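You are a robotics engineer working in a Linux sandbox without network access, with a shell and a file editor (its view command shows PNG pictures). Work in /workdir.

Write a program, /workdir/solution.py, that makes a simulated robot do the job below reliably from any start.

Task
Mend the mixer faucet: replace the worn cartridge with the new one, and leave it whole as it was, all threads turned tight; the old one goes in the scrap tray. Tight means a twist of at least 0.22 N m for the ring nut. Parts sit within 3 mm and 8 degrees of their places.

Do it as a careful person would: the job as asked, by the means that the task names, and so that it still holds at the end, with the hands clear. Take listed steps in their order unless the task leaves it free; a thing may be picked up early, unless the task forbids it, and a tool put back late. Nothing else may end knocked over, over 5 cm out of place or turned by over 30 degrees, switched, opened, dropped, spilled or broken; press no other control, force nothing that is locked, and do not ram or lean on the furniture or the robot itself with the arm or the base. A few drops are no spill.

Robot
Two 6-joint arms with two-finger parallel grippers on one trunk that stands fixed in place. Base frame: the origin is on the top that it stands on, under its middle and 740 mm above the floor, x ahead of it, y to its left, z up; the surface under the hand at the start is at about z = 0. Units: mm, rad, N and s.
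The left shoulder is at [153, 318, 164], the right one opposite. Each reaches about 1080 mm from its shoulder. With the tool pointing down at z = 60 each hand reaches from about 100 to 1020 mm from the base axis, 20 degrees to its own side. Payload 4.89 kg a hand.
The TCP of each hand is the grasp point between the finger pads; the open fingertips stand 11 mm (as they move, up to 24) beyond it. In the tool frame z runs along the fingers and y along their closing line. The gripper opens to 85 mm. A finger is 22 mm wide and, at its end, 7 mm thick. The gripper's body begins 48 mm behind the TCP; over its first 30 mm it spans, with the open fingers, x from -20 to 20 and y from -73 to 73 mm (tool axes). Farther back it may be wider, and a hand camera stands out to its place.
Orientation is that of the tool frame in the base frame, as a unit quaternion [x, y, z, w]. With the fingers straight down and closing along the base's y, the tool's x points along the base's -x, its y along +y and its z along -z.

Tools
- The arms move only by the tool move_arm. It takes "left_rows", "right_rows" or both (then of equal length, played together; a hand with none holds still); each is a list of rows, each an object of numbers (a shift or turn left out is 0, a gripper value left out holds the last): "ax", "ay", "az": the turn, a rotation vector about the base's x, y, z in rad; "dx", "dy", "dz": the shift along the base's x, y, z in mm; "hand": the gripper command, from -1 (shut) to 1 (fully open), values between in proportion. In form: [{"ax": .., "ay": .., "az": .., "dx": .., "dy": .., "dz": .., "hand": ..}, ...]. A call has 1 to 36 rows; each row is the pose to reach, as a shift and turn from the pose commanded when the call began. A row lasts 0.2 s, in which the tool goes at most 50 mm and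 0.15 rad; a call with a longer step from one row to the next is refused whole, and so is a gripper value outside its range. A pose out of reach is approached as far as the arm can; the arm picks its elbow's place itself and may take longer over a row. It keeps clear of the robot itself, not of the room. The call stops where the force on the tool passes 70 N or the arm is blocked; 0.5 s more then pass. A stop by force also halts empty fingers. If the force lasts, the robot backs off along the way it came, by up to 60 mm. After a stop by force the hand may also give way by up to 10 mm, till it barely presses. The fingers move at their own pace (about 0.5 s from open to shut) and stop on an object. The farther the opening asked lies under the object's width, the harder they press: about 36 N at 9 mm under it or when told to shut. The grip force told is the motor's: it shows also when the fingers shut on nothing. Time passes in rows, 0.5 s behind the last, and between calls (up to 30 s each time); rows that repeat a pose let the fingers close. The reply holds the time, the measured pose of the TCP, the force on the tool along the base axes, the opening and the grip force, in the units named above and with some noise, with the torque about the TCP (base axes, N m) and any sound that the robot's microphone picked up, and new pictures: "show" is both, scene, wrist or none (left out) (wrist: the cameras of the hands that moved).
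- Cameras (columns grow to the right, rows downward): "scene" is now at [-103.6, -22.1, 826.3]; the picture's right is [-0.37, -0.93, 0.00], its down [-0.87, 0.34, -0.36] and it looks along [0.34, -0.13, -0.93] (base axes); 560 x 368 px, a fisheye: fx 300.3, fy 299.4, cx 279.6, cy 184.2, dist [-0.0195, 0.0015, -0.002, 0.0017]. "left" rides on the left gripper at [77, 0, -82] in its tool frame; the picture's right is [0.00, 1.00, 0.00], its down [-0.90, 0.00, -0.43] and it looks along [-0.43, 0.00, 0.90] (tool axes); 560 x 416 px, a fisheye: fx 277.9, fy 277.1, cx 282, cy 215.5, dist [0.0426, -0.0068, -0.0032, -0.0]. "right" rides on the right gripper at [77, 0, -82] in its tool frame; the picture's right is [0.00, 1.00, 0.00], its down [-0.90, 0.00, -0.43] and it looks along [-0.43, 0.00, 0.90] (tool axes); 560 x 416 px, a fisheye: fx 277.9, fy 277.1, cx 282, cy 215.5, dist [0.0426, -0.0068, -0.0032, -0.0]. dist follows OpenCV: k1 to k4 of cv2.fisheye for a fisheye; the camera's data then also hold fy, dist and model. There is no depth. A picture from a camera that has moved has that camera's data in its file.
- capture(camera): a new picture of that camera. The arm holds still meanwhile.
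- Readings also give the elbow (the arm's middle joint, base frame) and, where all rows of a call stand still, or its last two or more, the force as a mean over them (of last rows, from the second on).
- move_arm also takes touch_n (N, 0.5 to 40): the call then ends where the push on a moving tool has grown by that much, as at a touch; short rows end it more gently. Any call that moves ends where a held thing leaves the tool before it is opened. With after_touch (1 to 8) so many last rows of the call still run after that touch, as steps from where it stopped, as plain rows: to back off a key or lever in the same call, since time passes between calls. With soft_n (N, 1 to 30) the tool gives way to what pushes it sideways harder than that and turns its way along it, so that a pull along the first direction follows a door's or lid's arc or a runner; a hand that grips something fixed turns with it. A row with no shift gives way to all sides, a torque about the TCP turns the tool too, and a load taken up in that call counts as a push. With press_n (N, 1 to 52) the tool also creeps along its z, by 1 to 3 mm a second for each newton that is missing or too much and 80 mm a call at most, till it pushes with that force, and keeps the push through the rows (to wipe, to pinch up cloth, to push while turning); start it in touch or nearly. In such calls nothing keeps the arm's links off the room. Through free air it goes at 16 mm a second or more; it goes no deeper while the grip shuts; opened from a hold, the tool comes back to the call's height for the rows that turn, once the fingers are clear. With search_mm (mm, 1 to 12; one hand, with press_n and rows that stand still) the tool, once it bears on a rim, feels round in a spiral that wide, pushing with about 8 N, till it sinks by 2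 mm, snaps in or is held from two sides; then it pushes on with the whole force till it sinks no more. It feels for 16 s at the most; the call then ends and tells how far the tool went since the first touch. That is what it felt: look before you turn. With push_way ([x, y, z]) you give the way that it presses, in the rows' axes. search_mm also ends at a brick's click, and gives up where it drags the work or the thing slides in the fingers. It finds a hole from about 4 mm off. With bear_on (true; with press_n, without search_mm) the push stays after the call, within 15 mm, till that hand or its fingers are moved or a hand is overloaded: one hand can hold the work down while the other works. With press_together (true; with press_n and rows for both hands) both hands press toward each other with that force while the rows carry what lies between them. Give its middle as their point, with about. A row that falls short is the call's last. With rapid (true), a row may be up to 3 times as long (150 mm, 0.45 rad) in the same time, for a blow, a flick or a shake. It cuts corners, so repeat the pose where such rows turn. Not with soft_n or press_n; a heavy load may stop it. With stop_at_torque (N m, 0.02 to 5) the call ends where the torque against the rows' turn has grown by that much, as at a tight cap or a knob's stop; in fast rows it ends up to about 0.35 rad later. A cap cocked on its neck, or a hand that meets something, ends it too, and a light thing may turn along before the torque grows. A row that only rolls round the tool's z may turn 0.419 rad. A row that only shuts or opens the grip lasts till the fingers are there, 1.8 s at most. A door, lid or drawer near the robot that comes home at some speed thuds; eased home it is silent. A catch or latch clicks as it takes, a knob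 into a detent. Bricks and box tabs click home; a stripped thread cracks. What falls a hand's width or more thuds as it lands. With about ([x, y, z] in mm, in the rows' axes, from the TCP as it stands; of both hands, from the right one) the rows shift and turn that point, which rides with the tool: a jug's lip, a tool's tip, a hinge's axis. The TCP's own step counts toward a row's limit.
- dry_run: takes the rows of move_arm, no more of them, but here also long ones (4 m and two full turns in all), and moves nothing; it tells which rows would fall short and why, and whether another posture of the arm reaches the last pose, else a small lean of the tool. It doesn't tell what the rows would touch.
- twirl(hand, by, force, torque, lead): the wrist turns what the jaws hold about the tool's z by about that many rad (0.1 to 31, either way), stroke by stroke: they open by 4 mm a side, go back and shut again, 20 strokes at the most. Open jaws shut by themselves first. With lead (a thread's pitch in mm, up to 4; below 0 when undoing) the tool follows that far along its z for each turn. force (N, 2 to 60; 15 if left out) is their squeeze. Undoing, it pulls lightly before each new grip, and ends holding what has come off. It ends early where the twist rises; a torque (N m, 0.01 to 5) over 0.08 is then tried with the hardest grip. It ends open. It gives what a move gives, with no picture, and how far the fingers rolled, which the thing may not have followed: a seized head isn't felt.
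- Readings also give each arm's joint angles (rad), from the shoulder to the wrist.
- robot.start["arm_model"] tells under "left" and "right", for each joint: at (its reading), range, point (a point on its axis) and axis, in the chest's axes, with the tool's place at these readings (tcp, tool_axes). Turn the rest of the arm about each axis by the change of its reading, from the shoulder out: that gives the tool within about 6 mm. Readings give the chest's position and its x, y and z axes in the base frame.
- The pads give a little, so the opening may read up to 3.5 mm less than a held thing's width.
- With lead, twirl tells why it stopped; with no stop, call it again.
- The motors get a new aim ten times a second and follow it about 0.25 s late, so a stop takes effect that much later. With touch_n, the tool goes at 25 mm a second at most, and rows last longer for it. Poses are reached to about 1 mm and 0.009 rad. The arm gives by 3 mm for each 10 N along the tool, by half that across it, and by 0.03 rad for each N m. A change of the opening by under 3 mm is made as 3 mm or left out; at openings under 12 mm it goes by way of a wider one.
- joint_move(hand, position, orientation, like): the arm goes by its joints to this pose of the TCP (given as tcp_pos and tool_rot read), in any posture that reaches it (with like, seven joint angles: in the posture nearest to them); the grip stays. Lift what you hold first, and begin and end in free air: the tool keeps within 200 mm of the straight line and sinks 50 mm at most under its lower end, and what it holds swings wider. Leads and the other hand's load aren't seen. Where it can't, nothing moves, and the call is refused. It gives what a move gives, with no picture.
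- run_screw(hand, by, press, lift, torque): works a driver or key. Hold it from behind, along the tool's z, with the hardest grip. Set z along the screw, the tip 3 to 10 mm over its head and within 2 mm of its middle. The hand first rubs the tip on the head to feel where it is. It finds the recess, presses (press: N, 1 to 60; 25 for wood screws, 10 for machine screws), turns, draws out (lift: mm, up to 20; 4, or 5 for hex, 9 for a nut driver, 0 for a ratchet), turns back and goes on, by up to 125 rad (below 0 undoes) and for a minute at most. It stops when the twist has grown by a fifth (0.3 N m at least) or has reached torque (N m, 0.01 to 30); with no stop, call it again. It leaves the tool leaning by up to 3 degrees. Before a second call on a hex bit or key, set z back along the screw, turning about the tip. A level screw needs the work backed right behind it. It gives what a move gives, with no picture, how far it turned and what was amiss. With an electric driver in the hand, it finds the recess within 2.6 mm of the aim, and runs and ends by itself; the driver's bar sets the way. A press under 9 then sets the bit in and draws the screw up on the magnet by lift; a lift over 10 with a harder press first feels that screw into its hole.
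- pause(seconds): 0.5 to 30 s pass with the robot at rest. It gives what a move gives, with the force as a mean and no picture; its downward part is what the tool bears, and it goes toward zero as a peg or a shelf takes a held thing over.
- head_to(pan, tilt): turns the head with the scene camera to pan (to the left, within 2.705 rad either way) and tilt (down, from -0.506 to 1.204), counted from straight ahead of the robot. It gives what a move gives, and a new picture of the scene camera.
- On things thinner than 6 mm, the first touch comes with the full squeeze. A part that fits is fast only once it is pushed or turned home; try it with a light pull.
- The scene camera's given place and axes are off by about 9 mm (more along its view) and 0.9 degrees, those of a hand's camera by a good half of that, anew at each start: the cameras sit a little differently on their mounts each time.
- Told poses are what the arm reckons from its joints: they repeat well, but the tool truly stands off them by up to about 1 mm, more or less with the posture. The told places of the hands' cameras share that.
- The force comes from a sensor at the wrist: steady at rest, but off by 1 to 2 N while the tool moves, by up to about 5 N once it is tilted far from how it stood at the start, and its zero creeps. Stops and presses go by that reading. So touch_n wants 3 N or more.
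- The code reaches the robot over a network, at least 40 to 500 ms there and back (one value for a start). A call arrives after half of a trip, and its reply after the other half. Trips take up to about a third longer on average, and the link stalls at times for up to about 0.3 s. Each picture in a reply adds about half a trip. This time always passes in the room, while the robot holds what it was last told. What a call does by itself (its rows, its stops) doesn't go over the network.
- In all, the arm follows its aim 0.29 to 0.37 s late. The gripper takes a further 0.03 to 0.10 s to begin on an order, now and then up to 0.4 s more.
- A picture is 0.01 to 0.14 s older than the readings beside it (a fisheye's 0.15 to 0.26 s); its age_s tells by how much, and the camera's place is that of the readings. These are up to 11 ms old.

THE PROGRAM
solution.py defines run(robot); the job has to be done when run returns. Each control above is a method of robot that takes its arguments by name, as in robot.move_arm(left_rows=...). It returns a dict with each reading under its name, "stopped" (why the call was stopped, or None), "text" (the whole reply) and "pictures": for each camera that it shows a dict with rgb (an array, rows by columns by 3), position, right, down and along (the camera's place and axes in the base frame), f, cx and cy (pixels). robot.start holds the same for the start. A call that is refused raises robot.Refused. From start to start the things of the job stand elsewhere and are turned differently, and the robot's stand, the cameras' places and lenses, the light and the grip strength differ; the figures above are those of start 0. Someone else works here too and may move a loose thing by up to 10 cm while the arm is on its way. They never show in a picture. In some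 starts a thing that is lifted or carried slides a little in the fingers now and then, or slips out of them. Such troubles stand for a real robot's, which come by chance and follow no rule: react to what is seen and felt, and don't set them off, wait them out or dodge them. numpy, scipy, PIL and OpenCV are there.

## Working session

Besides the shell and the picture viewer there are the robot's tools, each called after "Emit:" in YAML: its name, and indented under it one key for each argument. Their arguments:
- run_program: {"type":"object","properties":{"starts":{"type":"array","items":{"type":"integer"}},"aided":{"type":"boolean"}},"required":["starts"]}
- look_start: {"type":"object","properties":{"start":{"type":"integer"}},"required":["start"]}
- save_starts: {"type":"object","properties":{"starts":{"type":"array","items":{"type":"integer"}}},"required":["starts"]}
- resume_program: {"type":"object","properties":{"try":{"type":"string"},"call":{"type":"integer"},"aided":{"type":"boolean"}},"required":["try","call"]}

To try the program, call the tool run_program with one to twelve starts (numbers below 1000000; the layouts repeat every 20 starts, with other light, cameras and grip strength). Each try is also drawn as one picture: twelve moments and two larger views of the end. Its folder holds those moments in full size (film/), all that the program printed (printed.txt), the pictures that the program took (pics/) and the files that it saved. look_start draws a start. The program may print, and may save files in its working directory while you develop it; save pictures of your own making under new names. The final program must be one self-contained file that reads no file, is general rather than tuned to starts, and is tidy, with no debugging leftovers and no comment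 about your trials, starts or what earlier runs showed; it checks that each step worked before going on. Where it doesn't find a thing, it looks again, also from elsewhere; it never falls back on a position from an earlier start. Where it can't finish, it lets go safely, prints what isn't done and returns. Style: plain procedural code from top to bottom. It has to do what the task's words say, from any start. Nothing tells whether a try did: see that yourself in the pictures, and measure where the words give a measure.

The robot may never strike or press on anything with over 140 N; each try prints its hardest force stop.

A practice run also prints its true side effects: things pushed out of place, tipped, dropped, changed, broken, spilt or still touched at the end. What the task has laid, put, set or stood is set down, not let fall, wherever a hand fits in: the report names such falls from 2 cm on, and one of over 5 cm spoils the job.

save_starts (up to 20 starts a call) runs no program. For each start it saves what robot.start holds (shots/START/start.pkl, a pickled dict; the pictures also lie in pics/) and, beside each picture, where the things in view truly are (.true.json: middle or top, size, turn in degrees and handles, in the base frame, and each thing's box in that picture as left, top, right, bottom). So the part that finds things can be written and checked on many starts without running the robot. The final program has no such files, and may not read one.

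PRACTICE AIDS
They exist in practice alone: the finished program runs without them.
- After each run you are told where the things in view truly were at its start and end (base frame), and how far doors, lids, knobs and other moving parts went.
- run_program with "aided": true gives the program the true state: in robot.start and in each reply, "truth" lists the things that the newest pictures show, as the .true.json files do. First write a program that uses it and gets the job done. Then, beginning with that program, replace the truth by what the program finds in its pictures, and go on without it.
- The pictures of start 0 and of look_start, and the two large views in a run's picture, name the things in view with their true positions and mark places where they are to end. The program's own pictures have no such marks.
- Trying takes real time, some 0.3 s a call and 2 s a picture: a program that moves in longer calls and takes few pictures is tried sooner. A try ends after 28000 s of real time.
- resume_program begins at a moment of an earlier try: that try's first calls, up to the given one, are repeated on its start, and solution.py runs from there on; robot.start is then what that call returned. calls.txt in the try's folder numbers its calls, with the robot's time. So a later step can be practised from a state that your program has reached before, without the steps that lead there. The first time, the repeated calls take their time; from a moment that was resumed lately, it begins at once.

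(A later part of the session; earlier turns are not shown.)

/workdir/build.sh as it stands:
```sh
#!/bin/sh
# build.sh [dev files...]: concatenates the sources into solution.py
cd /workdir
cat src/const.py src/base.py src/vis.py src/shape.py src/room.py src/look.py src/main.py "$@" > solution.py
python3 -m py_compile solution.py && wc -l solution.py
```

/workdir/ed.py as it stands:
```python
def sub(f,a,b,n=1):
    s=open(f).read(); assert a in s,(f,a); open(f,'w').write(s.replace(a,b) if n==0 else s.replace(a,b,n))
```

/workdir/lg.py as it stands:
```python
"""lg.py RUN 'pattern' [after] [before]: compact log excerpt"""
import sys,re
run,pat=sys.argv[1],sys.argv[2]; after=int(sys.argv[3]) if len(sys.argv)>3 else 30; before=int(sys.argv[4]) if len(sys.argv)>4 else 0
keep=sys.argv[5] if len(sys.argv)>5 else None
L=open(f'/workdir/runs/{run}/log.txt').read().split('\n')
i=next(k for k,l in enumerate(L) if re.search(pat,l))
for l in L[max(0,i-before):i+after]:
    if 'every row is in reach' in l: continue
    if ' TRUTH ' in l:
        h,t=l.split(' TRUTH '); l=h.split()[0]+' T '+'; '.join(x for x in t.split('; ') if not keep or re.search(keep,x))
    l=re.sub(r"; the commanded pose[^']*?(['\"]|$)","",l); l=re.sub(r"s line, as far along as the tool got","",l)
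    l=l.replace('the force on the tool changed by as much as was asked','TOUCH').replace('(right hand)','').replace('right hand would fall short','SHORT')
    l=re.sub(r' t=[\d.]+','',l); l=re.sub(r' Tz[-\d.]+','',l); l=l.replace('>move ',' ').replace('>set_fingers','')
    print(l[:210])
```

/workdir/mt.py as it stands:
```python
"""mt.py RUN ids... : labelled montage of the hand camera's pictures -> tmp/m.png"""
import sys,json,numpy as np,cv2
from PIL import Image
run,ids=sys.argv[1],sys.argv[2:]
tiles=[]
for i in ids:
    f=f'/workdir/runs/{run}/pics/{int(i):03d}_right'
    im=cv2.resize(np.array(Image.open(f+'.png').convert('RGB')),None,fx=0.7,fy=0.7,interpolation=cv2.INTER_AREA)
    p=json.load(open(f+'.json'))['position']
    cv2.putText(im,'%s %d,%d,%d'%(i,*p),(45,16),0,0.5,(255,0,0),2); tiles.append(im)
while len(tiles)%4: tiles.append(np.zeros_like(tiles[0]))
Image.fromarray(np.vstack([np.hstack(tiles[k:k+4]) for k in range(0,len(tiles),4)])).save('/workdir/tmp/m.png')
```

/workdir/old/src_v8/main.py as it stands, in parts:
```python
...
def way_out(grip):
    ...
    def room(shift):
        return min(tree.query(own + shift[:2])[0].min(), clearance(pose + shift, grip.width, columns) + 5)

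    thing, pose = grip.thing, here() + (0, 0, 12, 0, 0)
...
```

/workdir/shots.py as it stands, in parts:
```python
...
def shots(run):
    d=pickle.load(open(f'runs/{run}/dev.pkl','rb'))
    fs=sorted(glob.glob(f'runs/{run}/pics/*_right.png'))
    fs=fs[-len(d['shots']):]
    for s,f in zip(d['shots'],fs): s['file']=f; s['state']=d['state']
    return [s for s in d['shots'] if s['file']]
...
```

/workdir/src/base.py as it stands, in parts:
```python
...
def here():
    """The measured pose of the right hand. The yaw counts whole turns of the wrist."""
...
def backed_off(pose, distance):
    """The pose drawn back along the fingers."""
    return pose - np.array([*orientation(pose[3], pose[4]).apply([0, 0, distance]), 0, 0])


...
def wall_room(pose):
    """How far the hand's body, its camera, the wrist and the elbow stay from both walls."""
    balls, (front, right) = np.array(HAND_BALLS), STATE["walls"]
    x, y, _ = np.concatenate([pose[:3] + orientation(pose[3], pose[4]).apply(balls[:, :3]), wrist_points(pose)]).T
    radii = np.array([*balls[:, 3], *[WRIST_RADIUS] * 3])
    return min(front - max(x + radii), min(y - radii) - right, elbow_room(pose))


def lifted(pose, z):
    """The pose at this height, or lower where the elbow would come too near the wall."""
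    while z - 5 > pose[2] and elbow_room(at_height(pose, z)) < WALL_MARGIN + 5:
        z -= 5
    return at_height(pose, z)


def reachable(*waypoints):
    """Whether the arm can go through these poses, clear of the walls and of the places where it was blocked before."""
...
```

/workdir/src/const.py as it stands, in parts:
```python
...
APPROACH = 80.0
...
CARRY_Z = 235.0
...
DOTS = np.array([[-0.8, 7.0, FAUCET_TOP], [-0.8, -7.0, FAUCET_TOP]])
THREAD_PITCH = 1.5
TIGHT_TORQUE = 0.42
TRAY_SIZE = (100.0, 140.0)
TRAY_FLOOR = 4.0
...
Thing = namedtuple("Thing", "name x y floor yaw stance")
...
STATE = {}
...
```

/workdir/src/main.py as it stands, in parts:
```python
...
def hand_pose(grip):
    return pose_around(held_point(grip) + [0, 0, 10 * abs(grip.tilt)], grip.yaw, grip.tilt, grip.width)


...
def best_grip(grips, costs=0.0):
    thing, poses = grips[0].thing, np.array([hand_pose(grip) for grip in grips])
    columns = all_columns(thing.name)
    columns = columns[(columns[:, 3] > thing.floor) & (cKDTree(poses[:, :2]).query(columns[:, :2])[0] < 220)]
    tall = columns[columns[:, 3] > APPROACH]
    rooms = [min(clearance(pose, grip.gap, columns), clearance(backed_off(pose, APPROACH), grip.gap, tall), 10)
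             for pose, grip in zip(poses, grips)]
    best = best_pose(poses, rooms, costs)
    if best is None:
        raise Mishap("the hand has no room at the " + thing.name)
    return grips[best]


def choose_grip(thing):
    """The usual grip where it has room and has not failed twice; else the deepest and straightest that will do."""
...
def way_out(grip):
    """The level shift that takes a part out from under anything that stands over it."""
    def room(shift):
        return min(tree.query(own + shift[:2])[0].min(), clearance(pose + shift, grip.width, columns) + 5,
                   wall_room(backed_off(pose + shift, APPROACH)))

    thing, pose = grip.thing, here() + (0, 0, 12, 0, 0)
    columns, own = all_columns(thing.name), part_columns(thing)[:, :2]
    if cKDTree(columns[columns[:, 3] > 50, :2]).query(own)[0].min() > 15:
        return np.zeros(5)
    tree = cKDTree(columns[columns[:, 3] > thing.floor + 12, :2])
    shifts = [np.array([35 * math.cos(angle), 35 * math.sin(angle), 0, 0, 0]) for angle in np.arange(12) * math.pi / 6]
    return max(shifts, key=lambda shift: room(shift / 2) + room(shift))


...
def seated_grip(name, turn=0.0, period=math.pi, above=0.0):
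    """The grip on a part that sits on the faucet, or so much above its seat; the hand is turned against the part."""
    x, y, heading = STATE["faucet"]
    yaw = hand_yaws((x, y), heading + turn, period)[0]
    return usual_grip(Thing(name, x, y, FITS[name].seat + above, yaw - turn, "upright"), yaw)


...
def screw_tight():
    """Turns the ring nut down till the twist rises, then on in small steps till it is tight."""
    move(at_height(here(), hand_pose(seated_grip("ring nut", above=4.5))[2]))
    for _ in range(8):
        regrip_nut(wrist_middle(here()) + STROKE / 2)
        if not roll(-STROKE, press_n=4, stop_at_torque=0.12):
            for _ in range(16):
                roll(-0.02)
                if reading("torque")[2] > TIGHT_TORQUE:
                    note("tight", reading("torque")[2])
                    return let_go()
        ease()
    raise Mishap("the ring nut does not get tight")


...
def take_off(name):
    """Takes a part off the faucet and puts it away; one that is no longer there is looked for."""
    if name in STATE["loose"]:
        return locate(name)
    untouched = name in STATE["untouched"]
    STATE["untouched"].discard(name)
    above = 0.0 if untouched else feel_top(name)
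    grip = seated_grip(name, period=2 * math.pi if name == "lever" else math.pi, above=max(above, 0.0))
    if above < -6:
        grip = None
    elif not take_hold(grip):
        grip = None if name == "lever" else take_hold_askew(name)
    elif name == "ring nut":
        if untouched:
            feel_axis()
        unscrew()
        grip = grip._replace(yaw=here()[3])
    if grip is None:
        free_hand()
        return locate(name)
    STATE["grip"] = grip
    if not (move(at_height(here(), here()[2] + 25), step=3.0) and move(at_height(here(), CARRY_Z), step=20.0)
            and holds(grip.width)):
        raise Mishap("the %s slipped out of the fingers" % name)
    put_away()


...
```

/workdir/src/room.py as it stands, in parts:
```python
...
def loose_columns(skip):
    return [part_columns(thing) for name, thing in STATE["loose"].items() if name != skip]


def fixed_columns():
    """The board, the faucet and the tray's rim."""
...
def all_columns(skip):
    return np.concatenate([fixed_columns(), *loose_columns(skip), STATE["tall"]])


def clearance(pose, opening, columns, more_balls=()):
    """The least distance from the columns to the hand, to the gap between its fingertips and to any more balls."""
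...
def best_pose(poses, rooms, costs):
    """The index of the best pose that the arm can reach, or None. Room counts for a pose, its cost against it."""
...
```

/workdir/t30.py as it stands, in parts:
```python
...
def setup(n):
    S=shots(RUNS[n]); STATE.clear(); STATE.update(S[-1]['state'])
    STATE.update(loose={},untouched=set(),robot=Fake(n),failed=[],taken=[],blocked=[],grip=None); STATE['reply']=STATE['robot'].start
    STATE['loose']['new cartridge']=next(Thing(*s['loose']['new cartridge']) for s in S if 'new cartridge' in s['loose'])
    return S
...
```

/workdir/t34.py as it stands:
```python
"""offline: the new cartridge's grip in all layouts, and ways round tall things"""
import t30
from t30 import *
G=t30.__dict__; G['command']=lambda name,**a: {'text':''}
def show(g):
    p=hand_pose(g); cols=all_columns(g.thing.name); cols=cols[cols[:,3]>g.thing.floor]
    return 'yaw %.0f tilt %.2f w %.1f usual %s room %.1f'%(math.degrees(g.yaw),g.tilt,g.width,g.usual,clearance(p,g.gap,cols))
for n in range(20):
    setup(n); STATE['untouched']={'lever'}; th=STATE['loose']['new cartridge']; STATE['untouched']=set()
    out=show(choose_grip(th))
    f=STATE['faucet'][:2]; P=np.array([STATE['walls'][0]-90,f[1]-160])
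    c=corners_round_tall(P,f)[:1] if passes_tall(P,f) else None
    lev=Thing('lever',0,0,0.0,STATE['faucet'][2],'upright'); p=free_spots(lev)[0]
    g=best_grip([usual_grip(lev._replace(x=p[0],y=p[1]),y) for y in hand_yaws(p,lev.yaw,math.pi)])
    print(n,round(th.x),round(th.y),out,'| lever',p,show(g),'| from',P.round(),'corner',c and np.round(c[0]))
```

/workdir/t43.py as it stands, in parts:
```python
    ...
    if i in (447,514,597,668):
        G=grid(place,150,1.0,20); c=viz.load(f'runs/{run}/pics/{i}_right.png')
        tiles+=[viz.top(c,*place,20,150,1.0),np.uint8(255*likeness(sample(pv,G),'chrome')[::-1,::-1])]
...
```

```bash
cd /workdir && python3 lg.py 040_start149 'sight ring nut ..0.91 467.50 81.50' 62 0 ring | grep -v " T \|look_from\|## sight" | cut -c1-170; grep "## grip ring" runs/040_start149/log.txt | tail -6; python3 mt.py 040_start149 $(ls runs/040_start149/pics/*_right.png | sed 's/.*pics.//; s/_right.png//' | tail -4)
```

```text
## grip ring nut [0.79 0 [-4.26 -4.23 14.00] 47.68 69.68 False]
323 close_on>travel>travel [463.7, 77.2, 200.7] y44.8 t0.1 F[0.5, -0.2, 0.0] op70.0 
324 fetch>pick_up>close_on [463.1, 77.6, 55.1] y45.3 t0.1 F[0.4, -0.6, 0.4] op70.0 
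325 fetch>pick_up>close_on [463.4, 77.6, 36.0] y45.3 t-0.0 F[0.2, -0.5, 1.1] op70.0 ["stopped in row 6 : TOUCH"]
326 fetch>pick_up>close_on>nudge [463.5, 77.8, 37.4] y45.3 t-0.1 F[0.2, -0.8, -0.3] op70.0 
327 pick_up>close_on>squeeze [463.3, 77.2, 39.0] y44.8 t-0.1 F[-0.2, -1.5, 4.0] op38.1 
328 close_on>squeeze>ease>nudge [463.3, 77.2, 39.2] y44.8 t-0.1 F[0.1, -0.6, 0.8] op38.1 
329 fetch>pick_up>close_on [463.3, 77.2, 39.1] y44.8 t-0.1 F[0.0, -0.5, 0.0] op70.0 
330 fetch>pick_up>close_on [462.9, 76.9, 105.2] y45.3 t0.2 F[0.2, -0.1, 0.0] op70.0 
## MISHAP the fingers missed the ring nut
331 free_hand>rise [462.4, 76.6, 235.1] y45.3 t0.2 F[0.5, -0.6, -0.3] op70.0 
## grip ring nut [-0.79 0 [-4.23 4.26 14.00] 47.68 69.68 False]
338 close_on>travel>travel [463.6, 86.7, 199.8] y-44.8 t-0.4 F[0.1, -0.7, 0.0] op70.0 
339 fetch>pick_up>close_on [464.8, 86.6, 35.8] y-45.3 t0.2 F[0.6, -0.1, 1.8] op70.0 ["stopped in row 35 : TOUCH"]
340 fetch>pick_up>close_on>nudge [464.4, 86.2, 37.0] y-45.3 t0.2 F[0.3, -0.5, -0.4] op70.0 
341 pick_up>close_on>squeeze [464.6, 86.4, 39.2] y-45.3 t0.4 F[-0.6, -0.5, 5.0] op38.1 
342 close_on>squeeze>ease>nudge [464.4, 85.9, 39.1] y-45.3 t0.4 F[-0.5, 0.1, 2.2] op38.1 
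343 fetch>pick_up>close_on [464.2, 85.8, 38.3] y-45.3 t0.4 F[0.0, 0.3, -0.3] op70.0 
344 fetch>pick_up>close_on [463.7, 86.7, 105.9] y-44.8 t0.2 F[-0.2, -0.5, -0.5] op70.0 
## MISHAP the fingers missed the ring nut
345 free_hand>rise [463.4, 86.4, 235.4] y-44.8 t-0.3 F[-0.2, -0.4, -0.2] op70.0 
## grip ring nut [-1.18 -0.70 [-2.32 5.53 14.00] 47.68 69.68 False]
353 close_on>travel>travel [442.8, 142.1, 200.3] y-67.1 t-40.0 F[0.2, 0.9, -0.4] op70.0 
354 fetch>pick_up>close_on [452.4, 118.7, 61.0] y-67.8 t-40.0 F[0.6, 1.2, -0.2] op70.0 
355 fetch>pick_up>close_on [456.7, 109.7, 49.2] y-67.8 t-40.4 F[0.8, 1.8, -0.6] op70.0 ["stopped in row 5 : TOUCH"]
356 fetch>pick_up>close_on [441.8, 141.4, 90.9] y-67.2 t-40.1 F[0.4, 0.9, -0.5] op70.0 
## MISHAP the fingers missed the ring nut
357 free_hand>rise [441.4, 141.8, 235.6] y-67.2 t-40.0 F[0.3, 0.9, -0.3] op70.0 
## grip ring nut [1.18 -0.70 [-2.30 -5.54 14.00] 47.54 69.54 False]
365 close_on>travel>travel [442.1, 22.2, 200.5] y67.2 t-40.2 F[-0.2, -1.0, 0.3] op70.0 
366 fetch>pick_up>close_on [452.3, 44.7, 60.4] y68.0 t-40.2 F[-0.3, -1.2, 0.4] op70.0 
367 fetch>pick_up>close_on [452.6, 45.9, 60.8] y68.1 t-40.2 F[1.8, -3.2, 0.7] op70.0 ["stopped in row 2 : TOUCH"]
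368 fetch>pick_up>close_on [441.1, 23.0, 90.4] y66.7 t-40.1 F[0.2, -1.0, -0.1] op70.0 
## MISHAP the fingers missed the ring nut
369 free_hand>rise [441.4, 22.6, 235.2] y66.8 t-40.0 F[-0.1, -1.1, -0.1] op70.0 
## grip ring nut [0.79 0 [-4.26 -4.23 14.00] 47.68 69.68 False]
## grip ring nut [-0.79 0 [-4.23 4.26 14.00] 47.68 69.68 False]
## grip ring nut [1.18 -0.70 [-2.30 -5.54 14.00] 47.54 69.54 False]
## grip ring nut [-1.18 -0.70 [-2.32 5.53 14.00] 47.68 69.68 False]
## grip ring nut [0.79 0 [-4.26 -4.23 14.00] 47.68 69.68 False]
## grip ring nut [1.96 0.70 [-2.32 5.53 14.00] 47.68 69.68 False]
```

View /workdir/tmp/m.png

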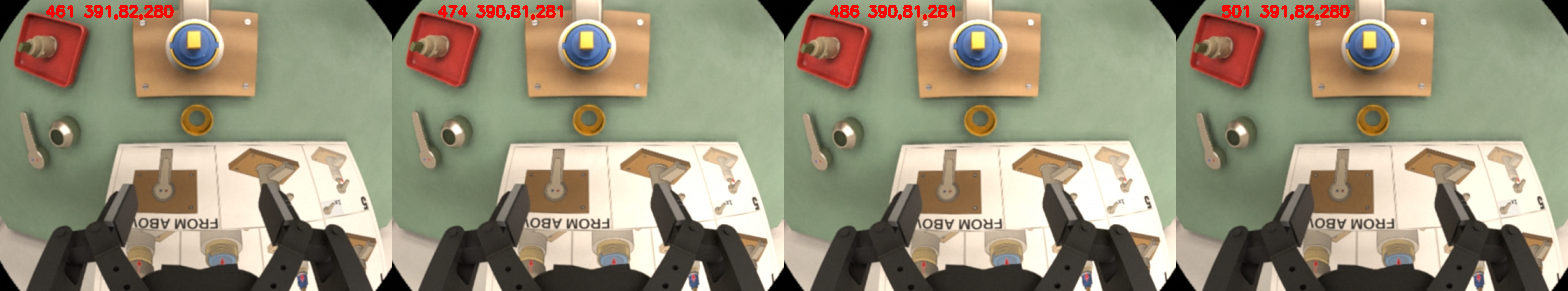

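```bash
cd /workdir && cat > t44.py <<'EOF'
import t30
from t30 import *
G=t30.__dict__; G['command']=lambda name,**a: {'text':''}
def show(g):
    p=hand_pose(g); known=np.concatenate([fixed_columns(),*loose_columns(g.thing.name)]); known=known[known[:,3]>g.thing.floor]
    return 'yaw %.0f tilt %.2f pt %s w %.1f gap %.0f known %.1f tall %.1f'%(math.degrees(g.yaw),g.tilt,g.point.round(),g.width,g.gap,clearance(p,g.gap,known),clearance(p,g.gap,STATE['tall']))
for run,n,th in (('040_start149',9,Thing('ring nut',467.5,81.5,0.0,0,'inverted')),('032_start89',9,Thing('new cartridge',501.5,84,0.0,-2.97,'lying'))):
    S=shots(run); setup(n); STATE.update(S[-1]['state']); STATE['loose']={}; STATE['failed']=[]; STATE.setdefault('blocked',[])
    for k in range(5):
        try: g=choose_grip(th)
        except Mishap as m: print(m); break
        print(run,show(g)); STATE['failed'].append(g)
EOF
time python3 t44.py
cat > tmp/e.py <<'EOF'
import sys; sys.path.insert(0,'/workdir')
from ed import sub
sub('src/main.py','''    thing, poses = grips[0].thing, np.array([hand_pose(grip) for grip in grips])
    columns = all_columns(thing.name)
    columns = columns[(columns[:, 3] > thing.floor) & (cKDTree(poses[:, :2]).query(columns[:, :2])[0] < 220)]
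    tall = columns[columns[:, 3] > APPROACH]
    rooms = [min(clearance(pose, grip.gap, columns), clearance(backed_off(pose, APPROACH), grip.gap, tall), 10)
             for pose, grip in zip(poses, grips)]
    best = best_pose(poses, rooms, costs)
''','''    """The grip with the most room for its cost. Tall things are only roughly known, so low ones in the way weigh more."""
    thing, poses = grips[0].thing, np.array([hand_pose(grip) for grip in grips])
    columns = all_columns(thing.name)
    columns = columns[(columns[:, 3] > thing.floor) & (cKDTree(poses[:, :2]).query(columns[:, :2])[0] < 220)]
    low, tall = columns[columns[:, 3] <= APPROACH], columns[columns[:, 3] > APPROACH]
    rooms = np.array([(clearance(pose, grip.gap, low), clearance(pose, grip.gap, tall),
                       clearance(backed_off(pose, APPROACH), grip.gap, tall)) for pose, grip in zip(poses, grips)])
    best = best_pose(poses, rooms.min(1, initial=10), np.add(costs, 20 * (rooms[:, 0] < 0)))
''')
sub('src/main.py','''        return min(tree.query(own + shift[:2])[0].min(), clearance(pose + shift, grip.width, columns) + 5,
                   wall_room(backed_off(pose + shift, APPROACH)))
''','''        return min(tree.query(own + shift[:2])[0].min(), clearance(pose + shift, grip.width, columns) + 5)
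''')
sub('src/main.py','''    return max(shifts, key=lambda shift: room(shift / 2) + room(shift))
''','''    for shift in sorted(shifts, key=lambda shift: -room(shift / 2) - room(shift)):
        end = backed_off(here() + shift, APPROACH)
        if reachable(pose + shift, end, lifted(end, CARRY_Z)):
            return shift
    return np.zeros(5)
''')
sub('src/main.py','''    elif name == "ring nut":
        if untouched:''','''    elif name == "ring nut" and above < THREAD_LENGTH + 3:
        if untouched:''')
sub('src/main.py','seated_grip("ring nut", above=4.5)','seated_grip("ring nut", above=THREAD_LENGTH)')
sub('src/const.py','THREAD_PITCH = 1.5\n','THREAD_PITCH = 1.5\nTHREAD_LENGTH = 4.5\n')
EOF
python3 tmp/e.py; echo after; time python3 t44.py; python3 t34.py > tmp/after2.txt; diff tmp/after.txt tmp/after2.txt && echo same
```

```text
040_start149 yaw 45 tilt 0.00 pt [-4. -4. 14.] w 47.7 gap 70 known -1.4 tall -10.8
040_start149 yaw -45 tilt 0.00 pt [-4.  4. 14.] w 47.7 gap 70 known -1.8 tall -11.2
040_start149 yaw -68 tilt -0.70 pt [-2.  6. 14.] w 47.7 gap 70 known -4.4 tall -4.9
040_start149 yaw 68 tilt -0.70 pt [-2. -6. 14.] w 47.5 gap 70 known -7.8 tall -4.4
040_start149 yaw 112 tilt 0.70 pt [-2.  6. 14.] w 47.7 gap 70 known -4.4 tall -4.9
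032_start89 yaw 55 tilt -0.70 pt [22.  4. 14.] w 50.5 gap 61 known -4.9 tall -5.5
032_start89 yaw 55 tilt -0.70 pt [22.  4. 14.] w 50.5 gap 61 known -4.9 tall -5.5
032_start89 yaw 55 tilt -0.70 pt [22.  4. 14.] w 50.5 gap 61 known -4.9 tall -5.5
032_start89 yaw 55 tilt -0.70 pt [22.  4. 14.] w 50.5 gap 61 known -4.9 tall -5.5
032_start89 yaw 55 tilt -0.70 pt [22.  4. 14.] w 50.5 gap 61 known -4.9 tall -5.5
after
040_start149 yaw 45 tilt 0.00 pt [-4. -4. 14.] w 47.7 gap 58 known 1.5 tall -10.8
040_start149 yaw -68 tilt -0.70 pt [ 0.  0. 21.] w 47.4 gap 69 known -6.6 tall -6.7
040_start149 yaw -45 tilt 0.00 pt [-4.  4. 14.] w 47.7 gap 58 known 1.7 tall -11.2
040_start149 yaw 68 tilt -0.70 pt [ 0.  0. 21.] w 47.3 gap 69 known -10.1 tall -7.1
040_start149 yaw 112 tilt 0.70 pt [ 0.  0. 21.] w 47.4 gap 69 known -6.6 tall -6.7
032_start89 yaw 55 tilt -0.70 pt [22.  4. 14.] w 50.5 gap 61 known -4.9 tall -5.5
032_start89 yaw 55 tilt -0.70 pt [22.  4. 14.] w 50.5 gap 61 known -4.9 tall -5.5
032_start89 yaw 55 tilt -0.70 pt [22.  4. 14.] w 50.5 gap 61 known -4.9 tall -5.5
032_start89 yaw 55 tilt -0.70 pt [22.  4. 14.] w 50.5 gap 61 known -4.9 tall -5.5
032_start89 yaw 55 tilt -0.70 pt [22.  4. 14.] w 50.5 gap 61 known -4.9 tall -5.5
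same
real	0m7.578s
user	0m6.207s
sys	0m1.517s

real	0m6.460s
user	0m6.529s
sys	0m0.132s
```

```bash
cd /workdir && sed -i 's/"""The grip with the most room for its cost. Tall things are only roughly known, so low ones in the way weigh more."""/"""The grip with the most room for its cost; low things in the way weigh more, as they are better known."""/' src/main.py && ./build.sh src/dev.py src/x_top.py
```

```text
1612 solution.py
```

Emit:
run_program:
  starts: [144,149,151,161,162,165,173,178]
  aided: true

```text
start 144: the program ran to its end; ended at 936 s after 539 calls; force stops 0; side effects: none; picture: runs/041_start144/film.png
truly, at the start (base frame, mm): new cartridge middle [194.0, 24.0, 36.0], turned -19.0 degrees; faucet lever middle [332.0, 130.0, 156.0], turned -90.0 degrees; faucet dome middle [370.0, 130.0, 124.0], turned -90.0 degrees; scrap top [400.0, -70.0, 4.0], turned -90.0 degrees; leaflet middle [677.0, 332.0, 133.0], turned -93.0 degrees; scrap tray middle [400.0, -70.0, 11.0], turned -90.0 degrees
truly, at the end (base frame, mm): new cartridge middle [370.0, 130.0, 126.0], turned 89.0 degrees; faucet lever middle [332.0, 131.0, 157.0], turned -91.0 degrees; faucet dome middle [370.0, 130.0, 124.0], turned -137.0 degrees; worn cartridge middle [399.0, -70.0, 40.0], turned -135.0 degrees; scrap top [400.0, -70.0, 4.0], turned -90.0 degrees; scrap tray middle [400.0, -70.0, 11.0], turned -90.0 degrees
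Trying again: deliberate drop of the dome
Trying again: deliberate drop of the ring nut
Trying again: deliberate drop of the new cartridge
Trying again: the fingers missed the new cartridge
Trying again: deliberate drop of the ring nut
Trying again: deliberate drop of the dome
The faucet is mended.

start 149: the program ran to its end; ended at 806 s after 526 calls; force stops 0; side effects: none; picture: runs/041_start149/film.png
truly, at the start (base frame, mm): new cartridge middle [261.0, -1.0, 36.0], turned 153.0 degrees; faucet lever middle [332.0, 80.0, 156.0], turned -90.0 degrees; faucet dome middle [370.0, 80.0, 124.0], turned -90.0 degrees; scrap top [331.0, -161.0, 4.0], turned 64.0 degrees; leaflet middle [602.0, 162.0, 133.0], turned -89.0 degrees; scrap tray middle [331.0, -161.0, 11.0], turned 64.0 degrees
truly, at the end (base frame, mm): new cartridge middle [370.0, 80.0, 126.0], turned 90.0 degrees; faucet lever middle [332.0, 80.0, 156.0], turned -90.0 degrees; faucet dome middle [370.0, 80.0, 124.0], turned 34.0 degrees; worn cartridge middle [330.0, -161.0, 40.0], turned -91.0 degrees; scrap top [331.0, -161.0, 4.0], turned 64.0 degrees; scrap tray middle [331.0, -161.0, 11.0], turned 64.0 degrees
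Trying again: deliberate drop of the dome
Trying again: deliberate drop of the ring nut
Trying again: something is in the way of the worn cartridge
Trying again: deliberate drop of the dome
The faucet is mended.

start 151: the program ran to its end; ended at 813 s after 417 calls; force stops 0; side effects: none; picture: runs/041_start151/film.png
truly, at the start (base frame, mm): new cartridge middle [212.0, -105.0, 36.0], turned -63.0 degrees; faucet lever middle [332.0, 30.0, 156.0], turned -90.0 degrees; faucet dome middle [370.0, 30.0, 124.0], turned -90.0 degrees; scrap top [400.0, -170.0, 4.0], turned -90.0 degrees; leaflet middle [638.0, 85.0, 133.0], turned -96.0 degrees; scrap tray middle [400.0, -170.0, 11.0], turned -90.0 degrees
truly, at the end (base frame, mm): new cartridge middle [370.0, 30.0, 126.0], turned -90.0 degrees; faucet lever middle [332.0, 30.0, 156.0], turned -90.0 degrees; faucet dome middle [370.0, 30.0, 124.0], turned -89.0 degrees; worn cartridge middle [399.0, -170.0, 40.0], turned -90.0 degrees; scrap top [400.0, -170.0, 4.0], turned -90.0 degrees; scrap tray middle [400.0, -170.0, 11.0], turned -90.0 degrees; leaflet middle [638.0, 85.0, 133.0], turned -96.0 degrees
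Trying again: deliberate drop of the ring nut
Trying again: the ring nut slipped out of the fingers
Trying again: the fingers missed the ring nut
Trying again: deliberate drop of the ring nut
The faucet is mended.

start 161: the program ran to its end; ended at 794 s after 485 calls; force stops 0; side effects: none; picture: runs/041_start161/film.png
truly, at the start (base frame, mm): new cartridge middle [95.0, -2.0, 36.0], turned -102.0 degrees; faucet lever middle [332.0, 130.0, 156.0], turned -90.0 degrees; faucet dome middle [370.0, 130.0, 124.0], turned -90.0 degrees; scrap top [400.0, -70.0, 4.0], turned -90.0 degrees; leaflet middle [662.0, 187.0, 133.0], turned -97.0 degrees; scrap tray middle [400.0, -70.0, 11.0], turned -90.0 degrees
truly, at the end (base frame, mm): new cartridge middle [370.0, 130.0, 126.0], turned -90.0 degrees; faucet lever middle [332.0, 130.0, 156.0], turned -90.0 degrees; faucet dome middle [370.0, 130.0, 124.0], turned -79.0 degrees; worn cartridge middle [400.0, -68.0, 40.0], turned -135.0 degrees; scrap top [400.0, -70.0, 4.0], turned -90.0 degrees; scrap tray middle [400.0, -70.0, 11.0], turned -90.0 degrees; leaflet middle [662.0, 187.0, 133.0], turned -97.0 degrees
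Trying again: deliberate drop of the dome
Trying again: deliberate drop of the ring nut
Trying again: deliberate drop of the ring nut
The faucet is mended.

start 162: the program ran to its end; ended at 1196 s after 584 calls; force stops 0; side effects: none; picture: runs/041_start162/film.png
truly, at the start (base frame, mm): new cartridge middle [84.0, -15.0, 36.0], turned 176.0 degrees; faucet lever middle [232.0, 80.0, 156.0], turned -90.0 degrees; faucet dome middle [270.0, 80.0, 124.0], turned -90.0 degrees; scrap top [300.0, -120.0, 4.0], turned -90.0 degrees; leaflet middle [487.0, 216.0, 133.0], turned -70.0 degrees; scrap tray middle [300.0, -120.0, 11.0], turned -90.0 degrees
truly, at the end (base frame, mm): new cartridge middle [270.0, 80.0, 126.0], turned 90.0 degrees; faucet lever middle [232.0, 80.0, 157.0], turned -90.0 degrees; faucet dome middle [270.0, 80.0, 124.0], turned -119.0 degrees; worn cartridge middle [302.0, -123.0, 40.0], turned -112.0 degrees; scrap top [302.0, -127.0, 4.0], turned -92.0 degrees; scrap tray middle [302.0, -127.0, 11.0], turned -92.0 degrees
Trying again: deliberate drop of the dome
Trying again: deliberate drop of the ring nut
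Trying again: deliberate drop of the dome
The faucet is mended.

start 165: the program ran to its end; ended at 664 s after 341 calls; force stops 0; side effects: none; picture: runs/041_start165/film.png
truly, at the start (base frame, mm): new cartridge middle [300.0, -124.0, 36.0], turned 176.0 degrees; faucet lever middle [332.0, 30.0, 156.0], turned -90.0 degrees; faucet dome middle [370.0, 30.0, 124.0], turned -90.0 degrees; scrap top [400.0, -170.0, 4.0], turned -90.0 degrees; leaflet middle [604.0, 165.0, 133.0], turned -79.0 degrees; scrap tray middle [400.0, -170.0, 11.0], turned -90.0 degrees
truly, at the end (base frame, mm): new cartridge middle [370.0, 30.0, 126.0], turned 90.0 degrees; faucet lever middle [332.0, 30.0, 156.0], turned -90.0 degrees; faucet dome middle [370.0, 30.0, 124.0], turned -90.0 degrees; worn cartridge middle [400.0, -170.0, 40.0], turned -135.0 degrees; scrap top [400.0, -170.0, 4.0], turned -90.0 degrees; scrap tray middle [400.0, -170.0, 11.0], turned -90.0 degrees
Trying again: deliberate drop of the ring nut
The faucet is mended.

start 173: the program ran to its end; ended at 760 s after 440 calls; force stops 0; side effects: none; picture: runs/041_start173/film.png
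truly, at the start (base frame, mm): new cartridge middle [101.0, 96.0, 36.0], turned -119.0 degrees; faucet lever middle [182.0, 30.0, 156.0], turned -90.0 degrees; faucet dome middle [220.0, 30.0, 124.0], turned -90.0 degrees; scrap top [250.0, -170.0, 4.0], turned -90.0 degrees; leaflet middle [422.0, 206.0, 133.0], turned -94.0 degrees
truly, at the end (base frame, mm): new cartridge middle [220.0, 30.0, 126.0], turned -90.0 degrees; faucet lever middle [182.0, 30.0, 157.0], turned -90.0 degrees; faucet dome middle [220.0, 30.0, 124.0], turned -45.0 degrees; worn cartridge middle [248.0, -170.0, 40.0], turned -136.0 degrees; scrap top [250.0, -170.0, 4.0], turned -90.0 degrees; scrap tray middle [250.0, -170.0, 11.0], turned -90.0 degrees
Trying again: deliberate drop of the ring nut
Trying again: deliberate drop of the new cartridge
The faucet is mended.

start 178: the program ran to its end; ended at 1074 s after 642 calls; force stops 0; side effects: none; picture: runs/041_start178/film.png
truly, at the start (base frame, mm): new cartridge middle [154.0, -267.0, 36.0], turned -119.0 degrees; faucet lever middle [282.0, -20.0, 156.0], turned -90.0 degrees; faucet dome middle [320.0, -20.0, 124.0], turned -90.0 degrees; scrap top [350.0, -220.0, 4.0], turned -90.0 degrees; leaflet middle [570.0, 81.0, 133.0], turned -75.0 degrees
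truly, at the end (base frame, mm): new cartridge middle [320.0, -20.0, 126.0], turned -90.0 degrees; faucet lever middle [282.0, -21.0, 157.0], turned -90.0 degrees; faucet dome middle [320.0, -20.0, 124.0], turned -94.0 degrees; worn cartridge middle [351.0, -218.0, 40.0], turned -135.0 degrees; scrap top [350.0, -220.0, 4.0], turned -90.0 degrees; scrap tray middle [350.0, -220.0, 11.0], turned -90.0 degrees
Trying again: deliberate drop of the dome
Trying again: deliberate drop of the ring nut
Trying again: the hand was stopped on its way, or lost what it held
Trying again: deliberate drop of the ring nut
Trying again: deliberate drop of the dome
Trying again: the lever caught on something or slipped out of the fingers
Trying again: the lever caught on something or slipped out of the fingers
The faucet is mended.
```

```bash
cd /workdir; for f in runs/04[01]_*/log.txt; do grep "take_hold_askew>take_hold>squeeze\|take_hold_askew>take_hold>descend" $f | sed "s|^|$(echo $f | cut -c6-17) |" | sed 's/take_off>//; s/take_hold_askew>take_hold>//; s/ t=[0-9.]*//; s/Tz[-0-9.]*//' | cut -c1-120 | head -8; done | head -50; grep -h "## top" runs/04[01]_*/log.txt | awk '{v=$NF; if (v>3) print}' | sort | uniq | head -40 | tr '\n' ';'; grep -h "## tight" runs/04[01]_*/log.txt | awk '{print $3}' | sort | tr '\n' ' '
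```

```text
040_start143 265 descend>move [370.4, 79.7, 154.9] y-0.1 t0.2 F[-0.2, 1.1, 0.3]  op85.2 
040_start143 266 squeeze>set_fingers [370.6, 74.9, 154.1] y0.3 t-0.1 F[0.9, -15.3, 2.0]  op39.3 
040_start143 273 descend>move [370.3, 80.2, 154.8] y-45.2 t-0.3 F[0.0, 0.3, 0.5]  op85.2 
040_start143 274 squeeze>set_fingers [366.9, 77.4, 154.7] y-45.3 t0.2 F[-11.3, -8.9, 2.8]  op40.5 
040_start143 281 descend>move [370.0, 80.1, 154.2] y44.9 t-0.0 F[-0.1, 0.9, -0.2]  op85.2 
040_start143 282 squeeze>set_fingers [370.1, 80.0, 154.3] y44.9 t-0.0 F[0.2, 0.2, 0.3]  op48.8 
040_start145 95 descend>move [368.7, 29.3, 154.3] y-0.2 t0.2 F[0.0, 0.3, 0.5]  op85.2 
040_start145 96 squeeze>set_fingers [369.7, 22.6, 160.0] y-0.1 t-0.0 F[-1.0, -23.9, 16.0]  op57.3 
040_start145 205 descend>move [369.1, 29.6, 153.9] y0.3 t0.1 F[-0.3, 0.3, 0.5]  op85.2 
040_start145 206 squeeze>set_fingers [369.1, 25.4, 153.2] y0.2 t0.3 F[-1.3, -13.8, 0.2]  op40.5 
040_start145 213 descend>move [369.3, 30.1, 154.5] y-45.0 t0.1 F[-0.6, 0.3, 0.2]  op84.9 
040_start145 214 squeeze>set_fingers [369.2, 30.1, 154.8] y-45.0 t0.1 F[-1.3, -0.1, 0.8]  op49.5 
040_start145 367 descend>move [368.6, 29.4, 154.1] y0.1 t0.0 F[-0.7, 0.2, 0.4]  op84.9 
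040_start145 368 squeeze>set_fingers [368.6, 29.4, 154.1] y0.1 t0.1 F[-0.7, 0.0, 0.6]  op37.5 
040_start146 254 descend>move [370.6, 80.1, 154.4] y-0.3 t-0.3 F[-0.1, 0.6, 0.0]  op84.8 
040_start146 255 squeeze>set_fingers [370.8, 80.3, 154.6] y-0.3 t-0.1 F[-0.3, 0.6, 0.0]  op37.6 
040_start146 259 descend>move [370.1, 79.8, 154.8] y45.2 t0.2 F[0.2, -0.2, 0.3]  op85.1 
040_start146 260 squeeze>set_fingers [370.1, 79.8, 154.8] y45.2 t0.2 F[0.2, -0.1, 0.3]  op38.0 
040_start146 264 descend>move [370.4, 79.5, 155.1] y-45.0 t-0.1 F[-0.5, -0.1, -0.2]  op85.1 
040_start146 265 squeeze>set_fingers [370.6, 79.7, 155.4] y-45.0 t0.1 F[-0.7, 0.2, -0.3]  op38.0 
040_start146 269 descend>move [369.9, 79.0, 155.1] y89.8 t-0.3 F[-0.6, 0.6, 0.2]  op85.1 
040_start146 270 squeeze>set_fingers [369.8, 79.0, 155.1] y89.8 t-0.3 F[-0.6, 0.9, 0.2]  op37.3 
040_start149 287 descend>move [369.9, 79.2, 155.4] y0.1 t0.1 F[0.2, -0.2, -0.5]  op84.7 
040_start149 288 squeeze>set_fingers [369.8, 79.1, 154.2] y0.1 t0.2 F[0.5, -0.3, -0.2]  op37.1 
040_start149 292 descend>move [369.5, 79.3, 154.2] y44.7 t-0.3 F[0.3, -0.5, -0.1]  op84.7 
040_start149 293 squeeze>set_fingers [369.4, 79.3, 154.1] y44.7 t-0.5 F[-0.1, -0.7, -0.4]  op37.1 
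040_start149 297 descend>move [369.9, 79.1, 154.4] y-45.0 t-0.1 F[-0.3, -0.1, -0.1]  op85.3 
040_start149 298 squeeze>set_fingers [369.9, 79.1, 154.5] y-45.0 t-0.1 F[-0.1, 0.0, 0.2]  op37.1 
040_start149 302 descend>move [370.4, 79.3, 154.4] y89.9 t-0.2 F[0.2, -0.7, -0.3]  op85.3 
040_start149 303 squeeze>set_fingers [370.5, 79.3, 154.6] y89.9 t-0.1 F[0.3, -0.6, 0.0]  op37.1 
040_start150 199 descend>move [319.3, 179.8, 154.4] y180.3 t-0.3 F[0.0, 0.2, 0.3]  op85.2 
040_start150 200 squeeze>set_fingers [319.1, 184.8, 159.0] y180.3 t-0.2 F[-0.4, 1.8, 0.4]  op36.4 ['stopped in row 1 (ri
040_start150 205 descend>move [319.5, 179.4, 154.7] y135.1 t-0.3 F[0.1, 0.1, 0.2]  op85.2 
040_start150 206 squeeze>set_fingers [323.6, 182.1, 154.8] y134.8 t-0.2 F[11.5, 11.2, 0.1]  op39.6 
040_start150 213 descend>move [320.4, 179.6, 154.3] y90.2 t-0.0 F[-0.4, -0.2, 0.2]  op85.2 
040_start150 214 squeeze>set_fingers [320.4, 179.6, 154.6] y90.2 t0.0 F[0.0, -0.3, 0.7]  op48.8 
040_start150 347 descend>move [320.1, 180.1, 154.2] y0.1 t-0.2 F[-0.8, 0.0, -0.2]  op84.8 
040_start150 348 squeeze>set_fingers [320.0, 180.1, 154.2] y0.1 t-0.2 F[-0.7, -0.2, -0.2]  op37.6 
040_start155 151 descend>move [370.5, 29.8, 153.8] y135.2 t0.2 F[0.3, -0.2, -0.1]  op85.2 
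040_start155 152 squeeze>set_fingers [366.5, 26.6, 152.2] y135.2 t0.3 F[-13.0, -12.1, 0.4]  op38.7 
040_start155 158 descend>move [370.1, 29.9, 155.2] y90.0 t0.2 F[0.0, 0.6, -0.6]  op85.2 
040_start155 159 squeeze>set_fingers [365.3, 30.5, 152.9] y90.2 t0.2 F[-13.4, 1.1, -0.2]  op39.6 
040_start155 165 descend>move [370.4, 30.4, 154.9] y45.2 t-0.2 F[0.3, 0.5, 0.1]  op85.2 
040_start155 166 squeeze>set_fingers [370.3, 30.4, 155.1] y45.2 t-0.2 F[0.0, 0.3, 0.3]  op49.1 
041_start149 188 descend>move [370.7, 79.0, 156.9] y180.2 t0.3 F[-0.2, -0.6, -0.4]  op85.3 
041_start149 189 squeeze>set_fingers [370.7, 79.1, 157.1] y180.3 t0.3 F[0.3, 0.2, -0.4]  op40.5 
041_start149 194 descend>move [370.3, 79.3, 156.2] y135.1 t0.0 F[0.1, -0.6, 0.6]  op85.3 
041_start149 195 squeeze>set_fingers [370.3, 79.4, 156.2] y135.1 t0.0 F[0.1, -0.6, 0.7]  op34.0 
041_start151 154 descend>move [370.6, 30.0, 154.0] y135.0 t-0.1 F[-0.5, -0.5, 0.6]  op85.1 
041_start151 155 squeeze>set_fingers [372.3, 31.5, 156.5] y135.0 t-0.3 F[2.9, 3.2, 3.9]  op48.4 
## top dome 13.70;## top dome 14.60;## top dome 14.80;## top dome 16.90;## top dome 17.50;## top dome 17.90;## top dome 19.30;## top dome 20.00;## top dome 20.10;## top dome 20.50;## top dome 20.60;## top dome 21.20;## top dome 21.40;## top dome 21.50;## top dome 22.00;## top dome 22.30;## top dome 33.60;## top dome 34.20;## top ring nut 10.90;## top ring nut 11.20;## top ring nut 11.80;## top ring nut 12.40;## top ring nut 15.70;## top ring nut 15.90;## top ring nut 16.20;## top ring nut 16.30;## top ring nut 16.50;## top ring nut 16.60;## top ring nut 16.70;## top ring nut 16.80;## top ring nut 16.90;## top ring nut 17.00;## top ring nut 17.10;## top ring nut 17.40;## top ring nut 17.60;## top ring nut 17.90;## top ring nut 18.10;## top ring nut 27.10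;## top ring nut 32.00;## top ring nut 32.30;0.43 0.43 0.43 0.44 0.45 0.45 0.46 0.47 0.47 0.48 0.49 0.52 0.54 
```

```bash
cd /workdir && python3 final.py && cp solution.py old/solution_v11.py && md5sum solution.py && grep -n "note(\|_DEV\|pickle\|open(\|deliberate" solution.py; cp -r src old/src_v11
```

```text
unused top: []
1510 lines; longest 120
state keys: ['blocked', 'failed', 'faucet', 'first views', 'grip', 'loose', 'mount', 'reply', 'rested at', 'robot', 'table colour', 'taken', 'tall', 'tray', 'untouched', 'walls']
9129997447efb427e3376105b80458c9  solution.py
```

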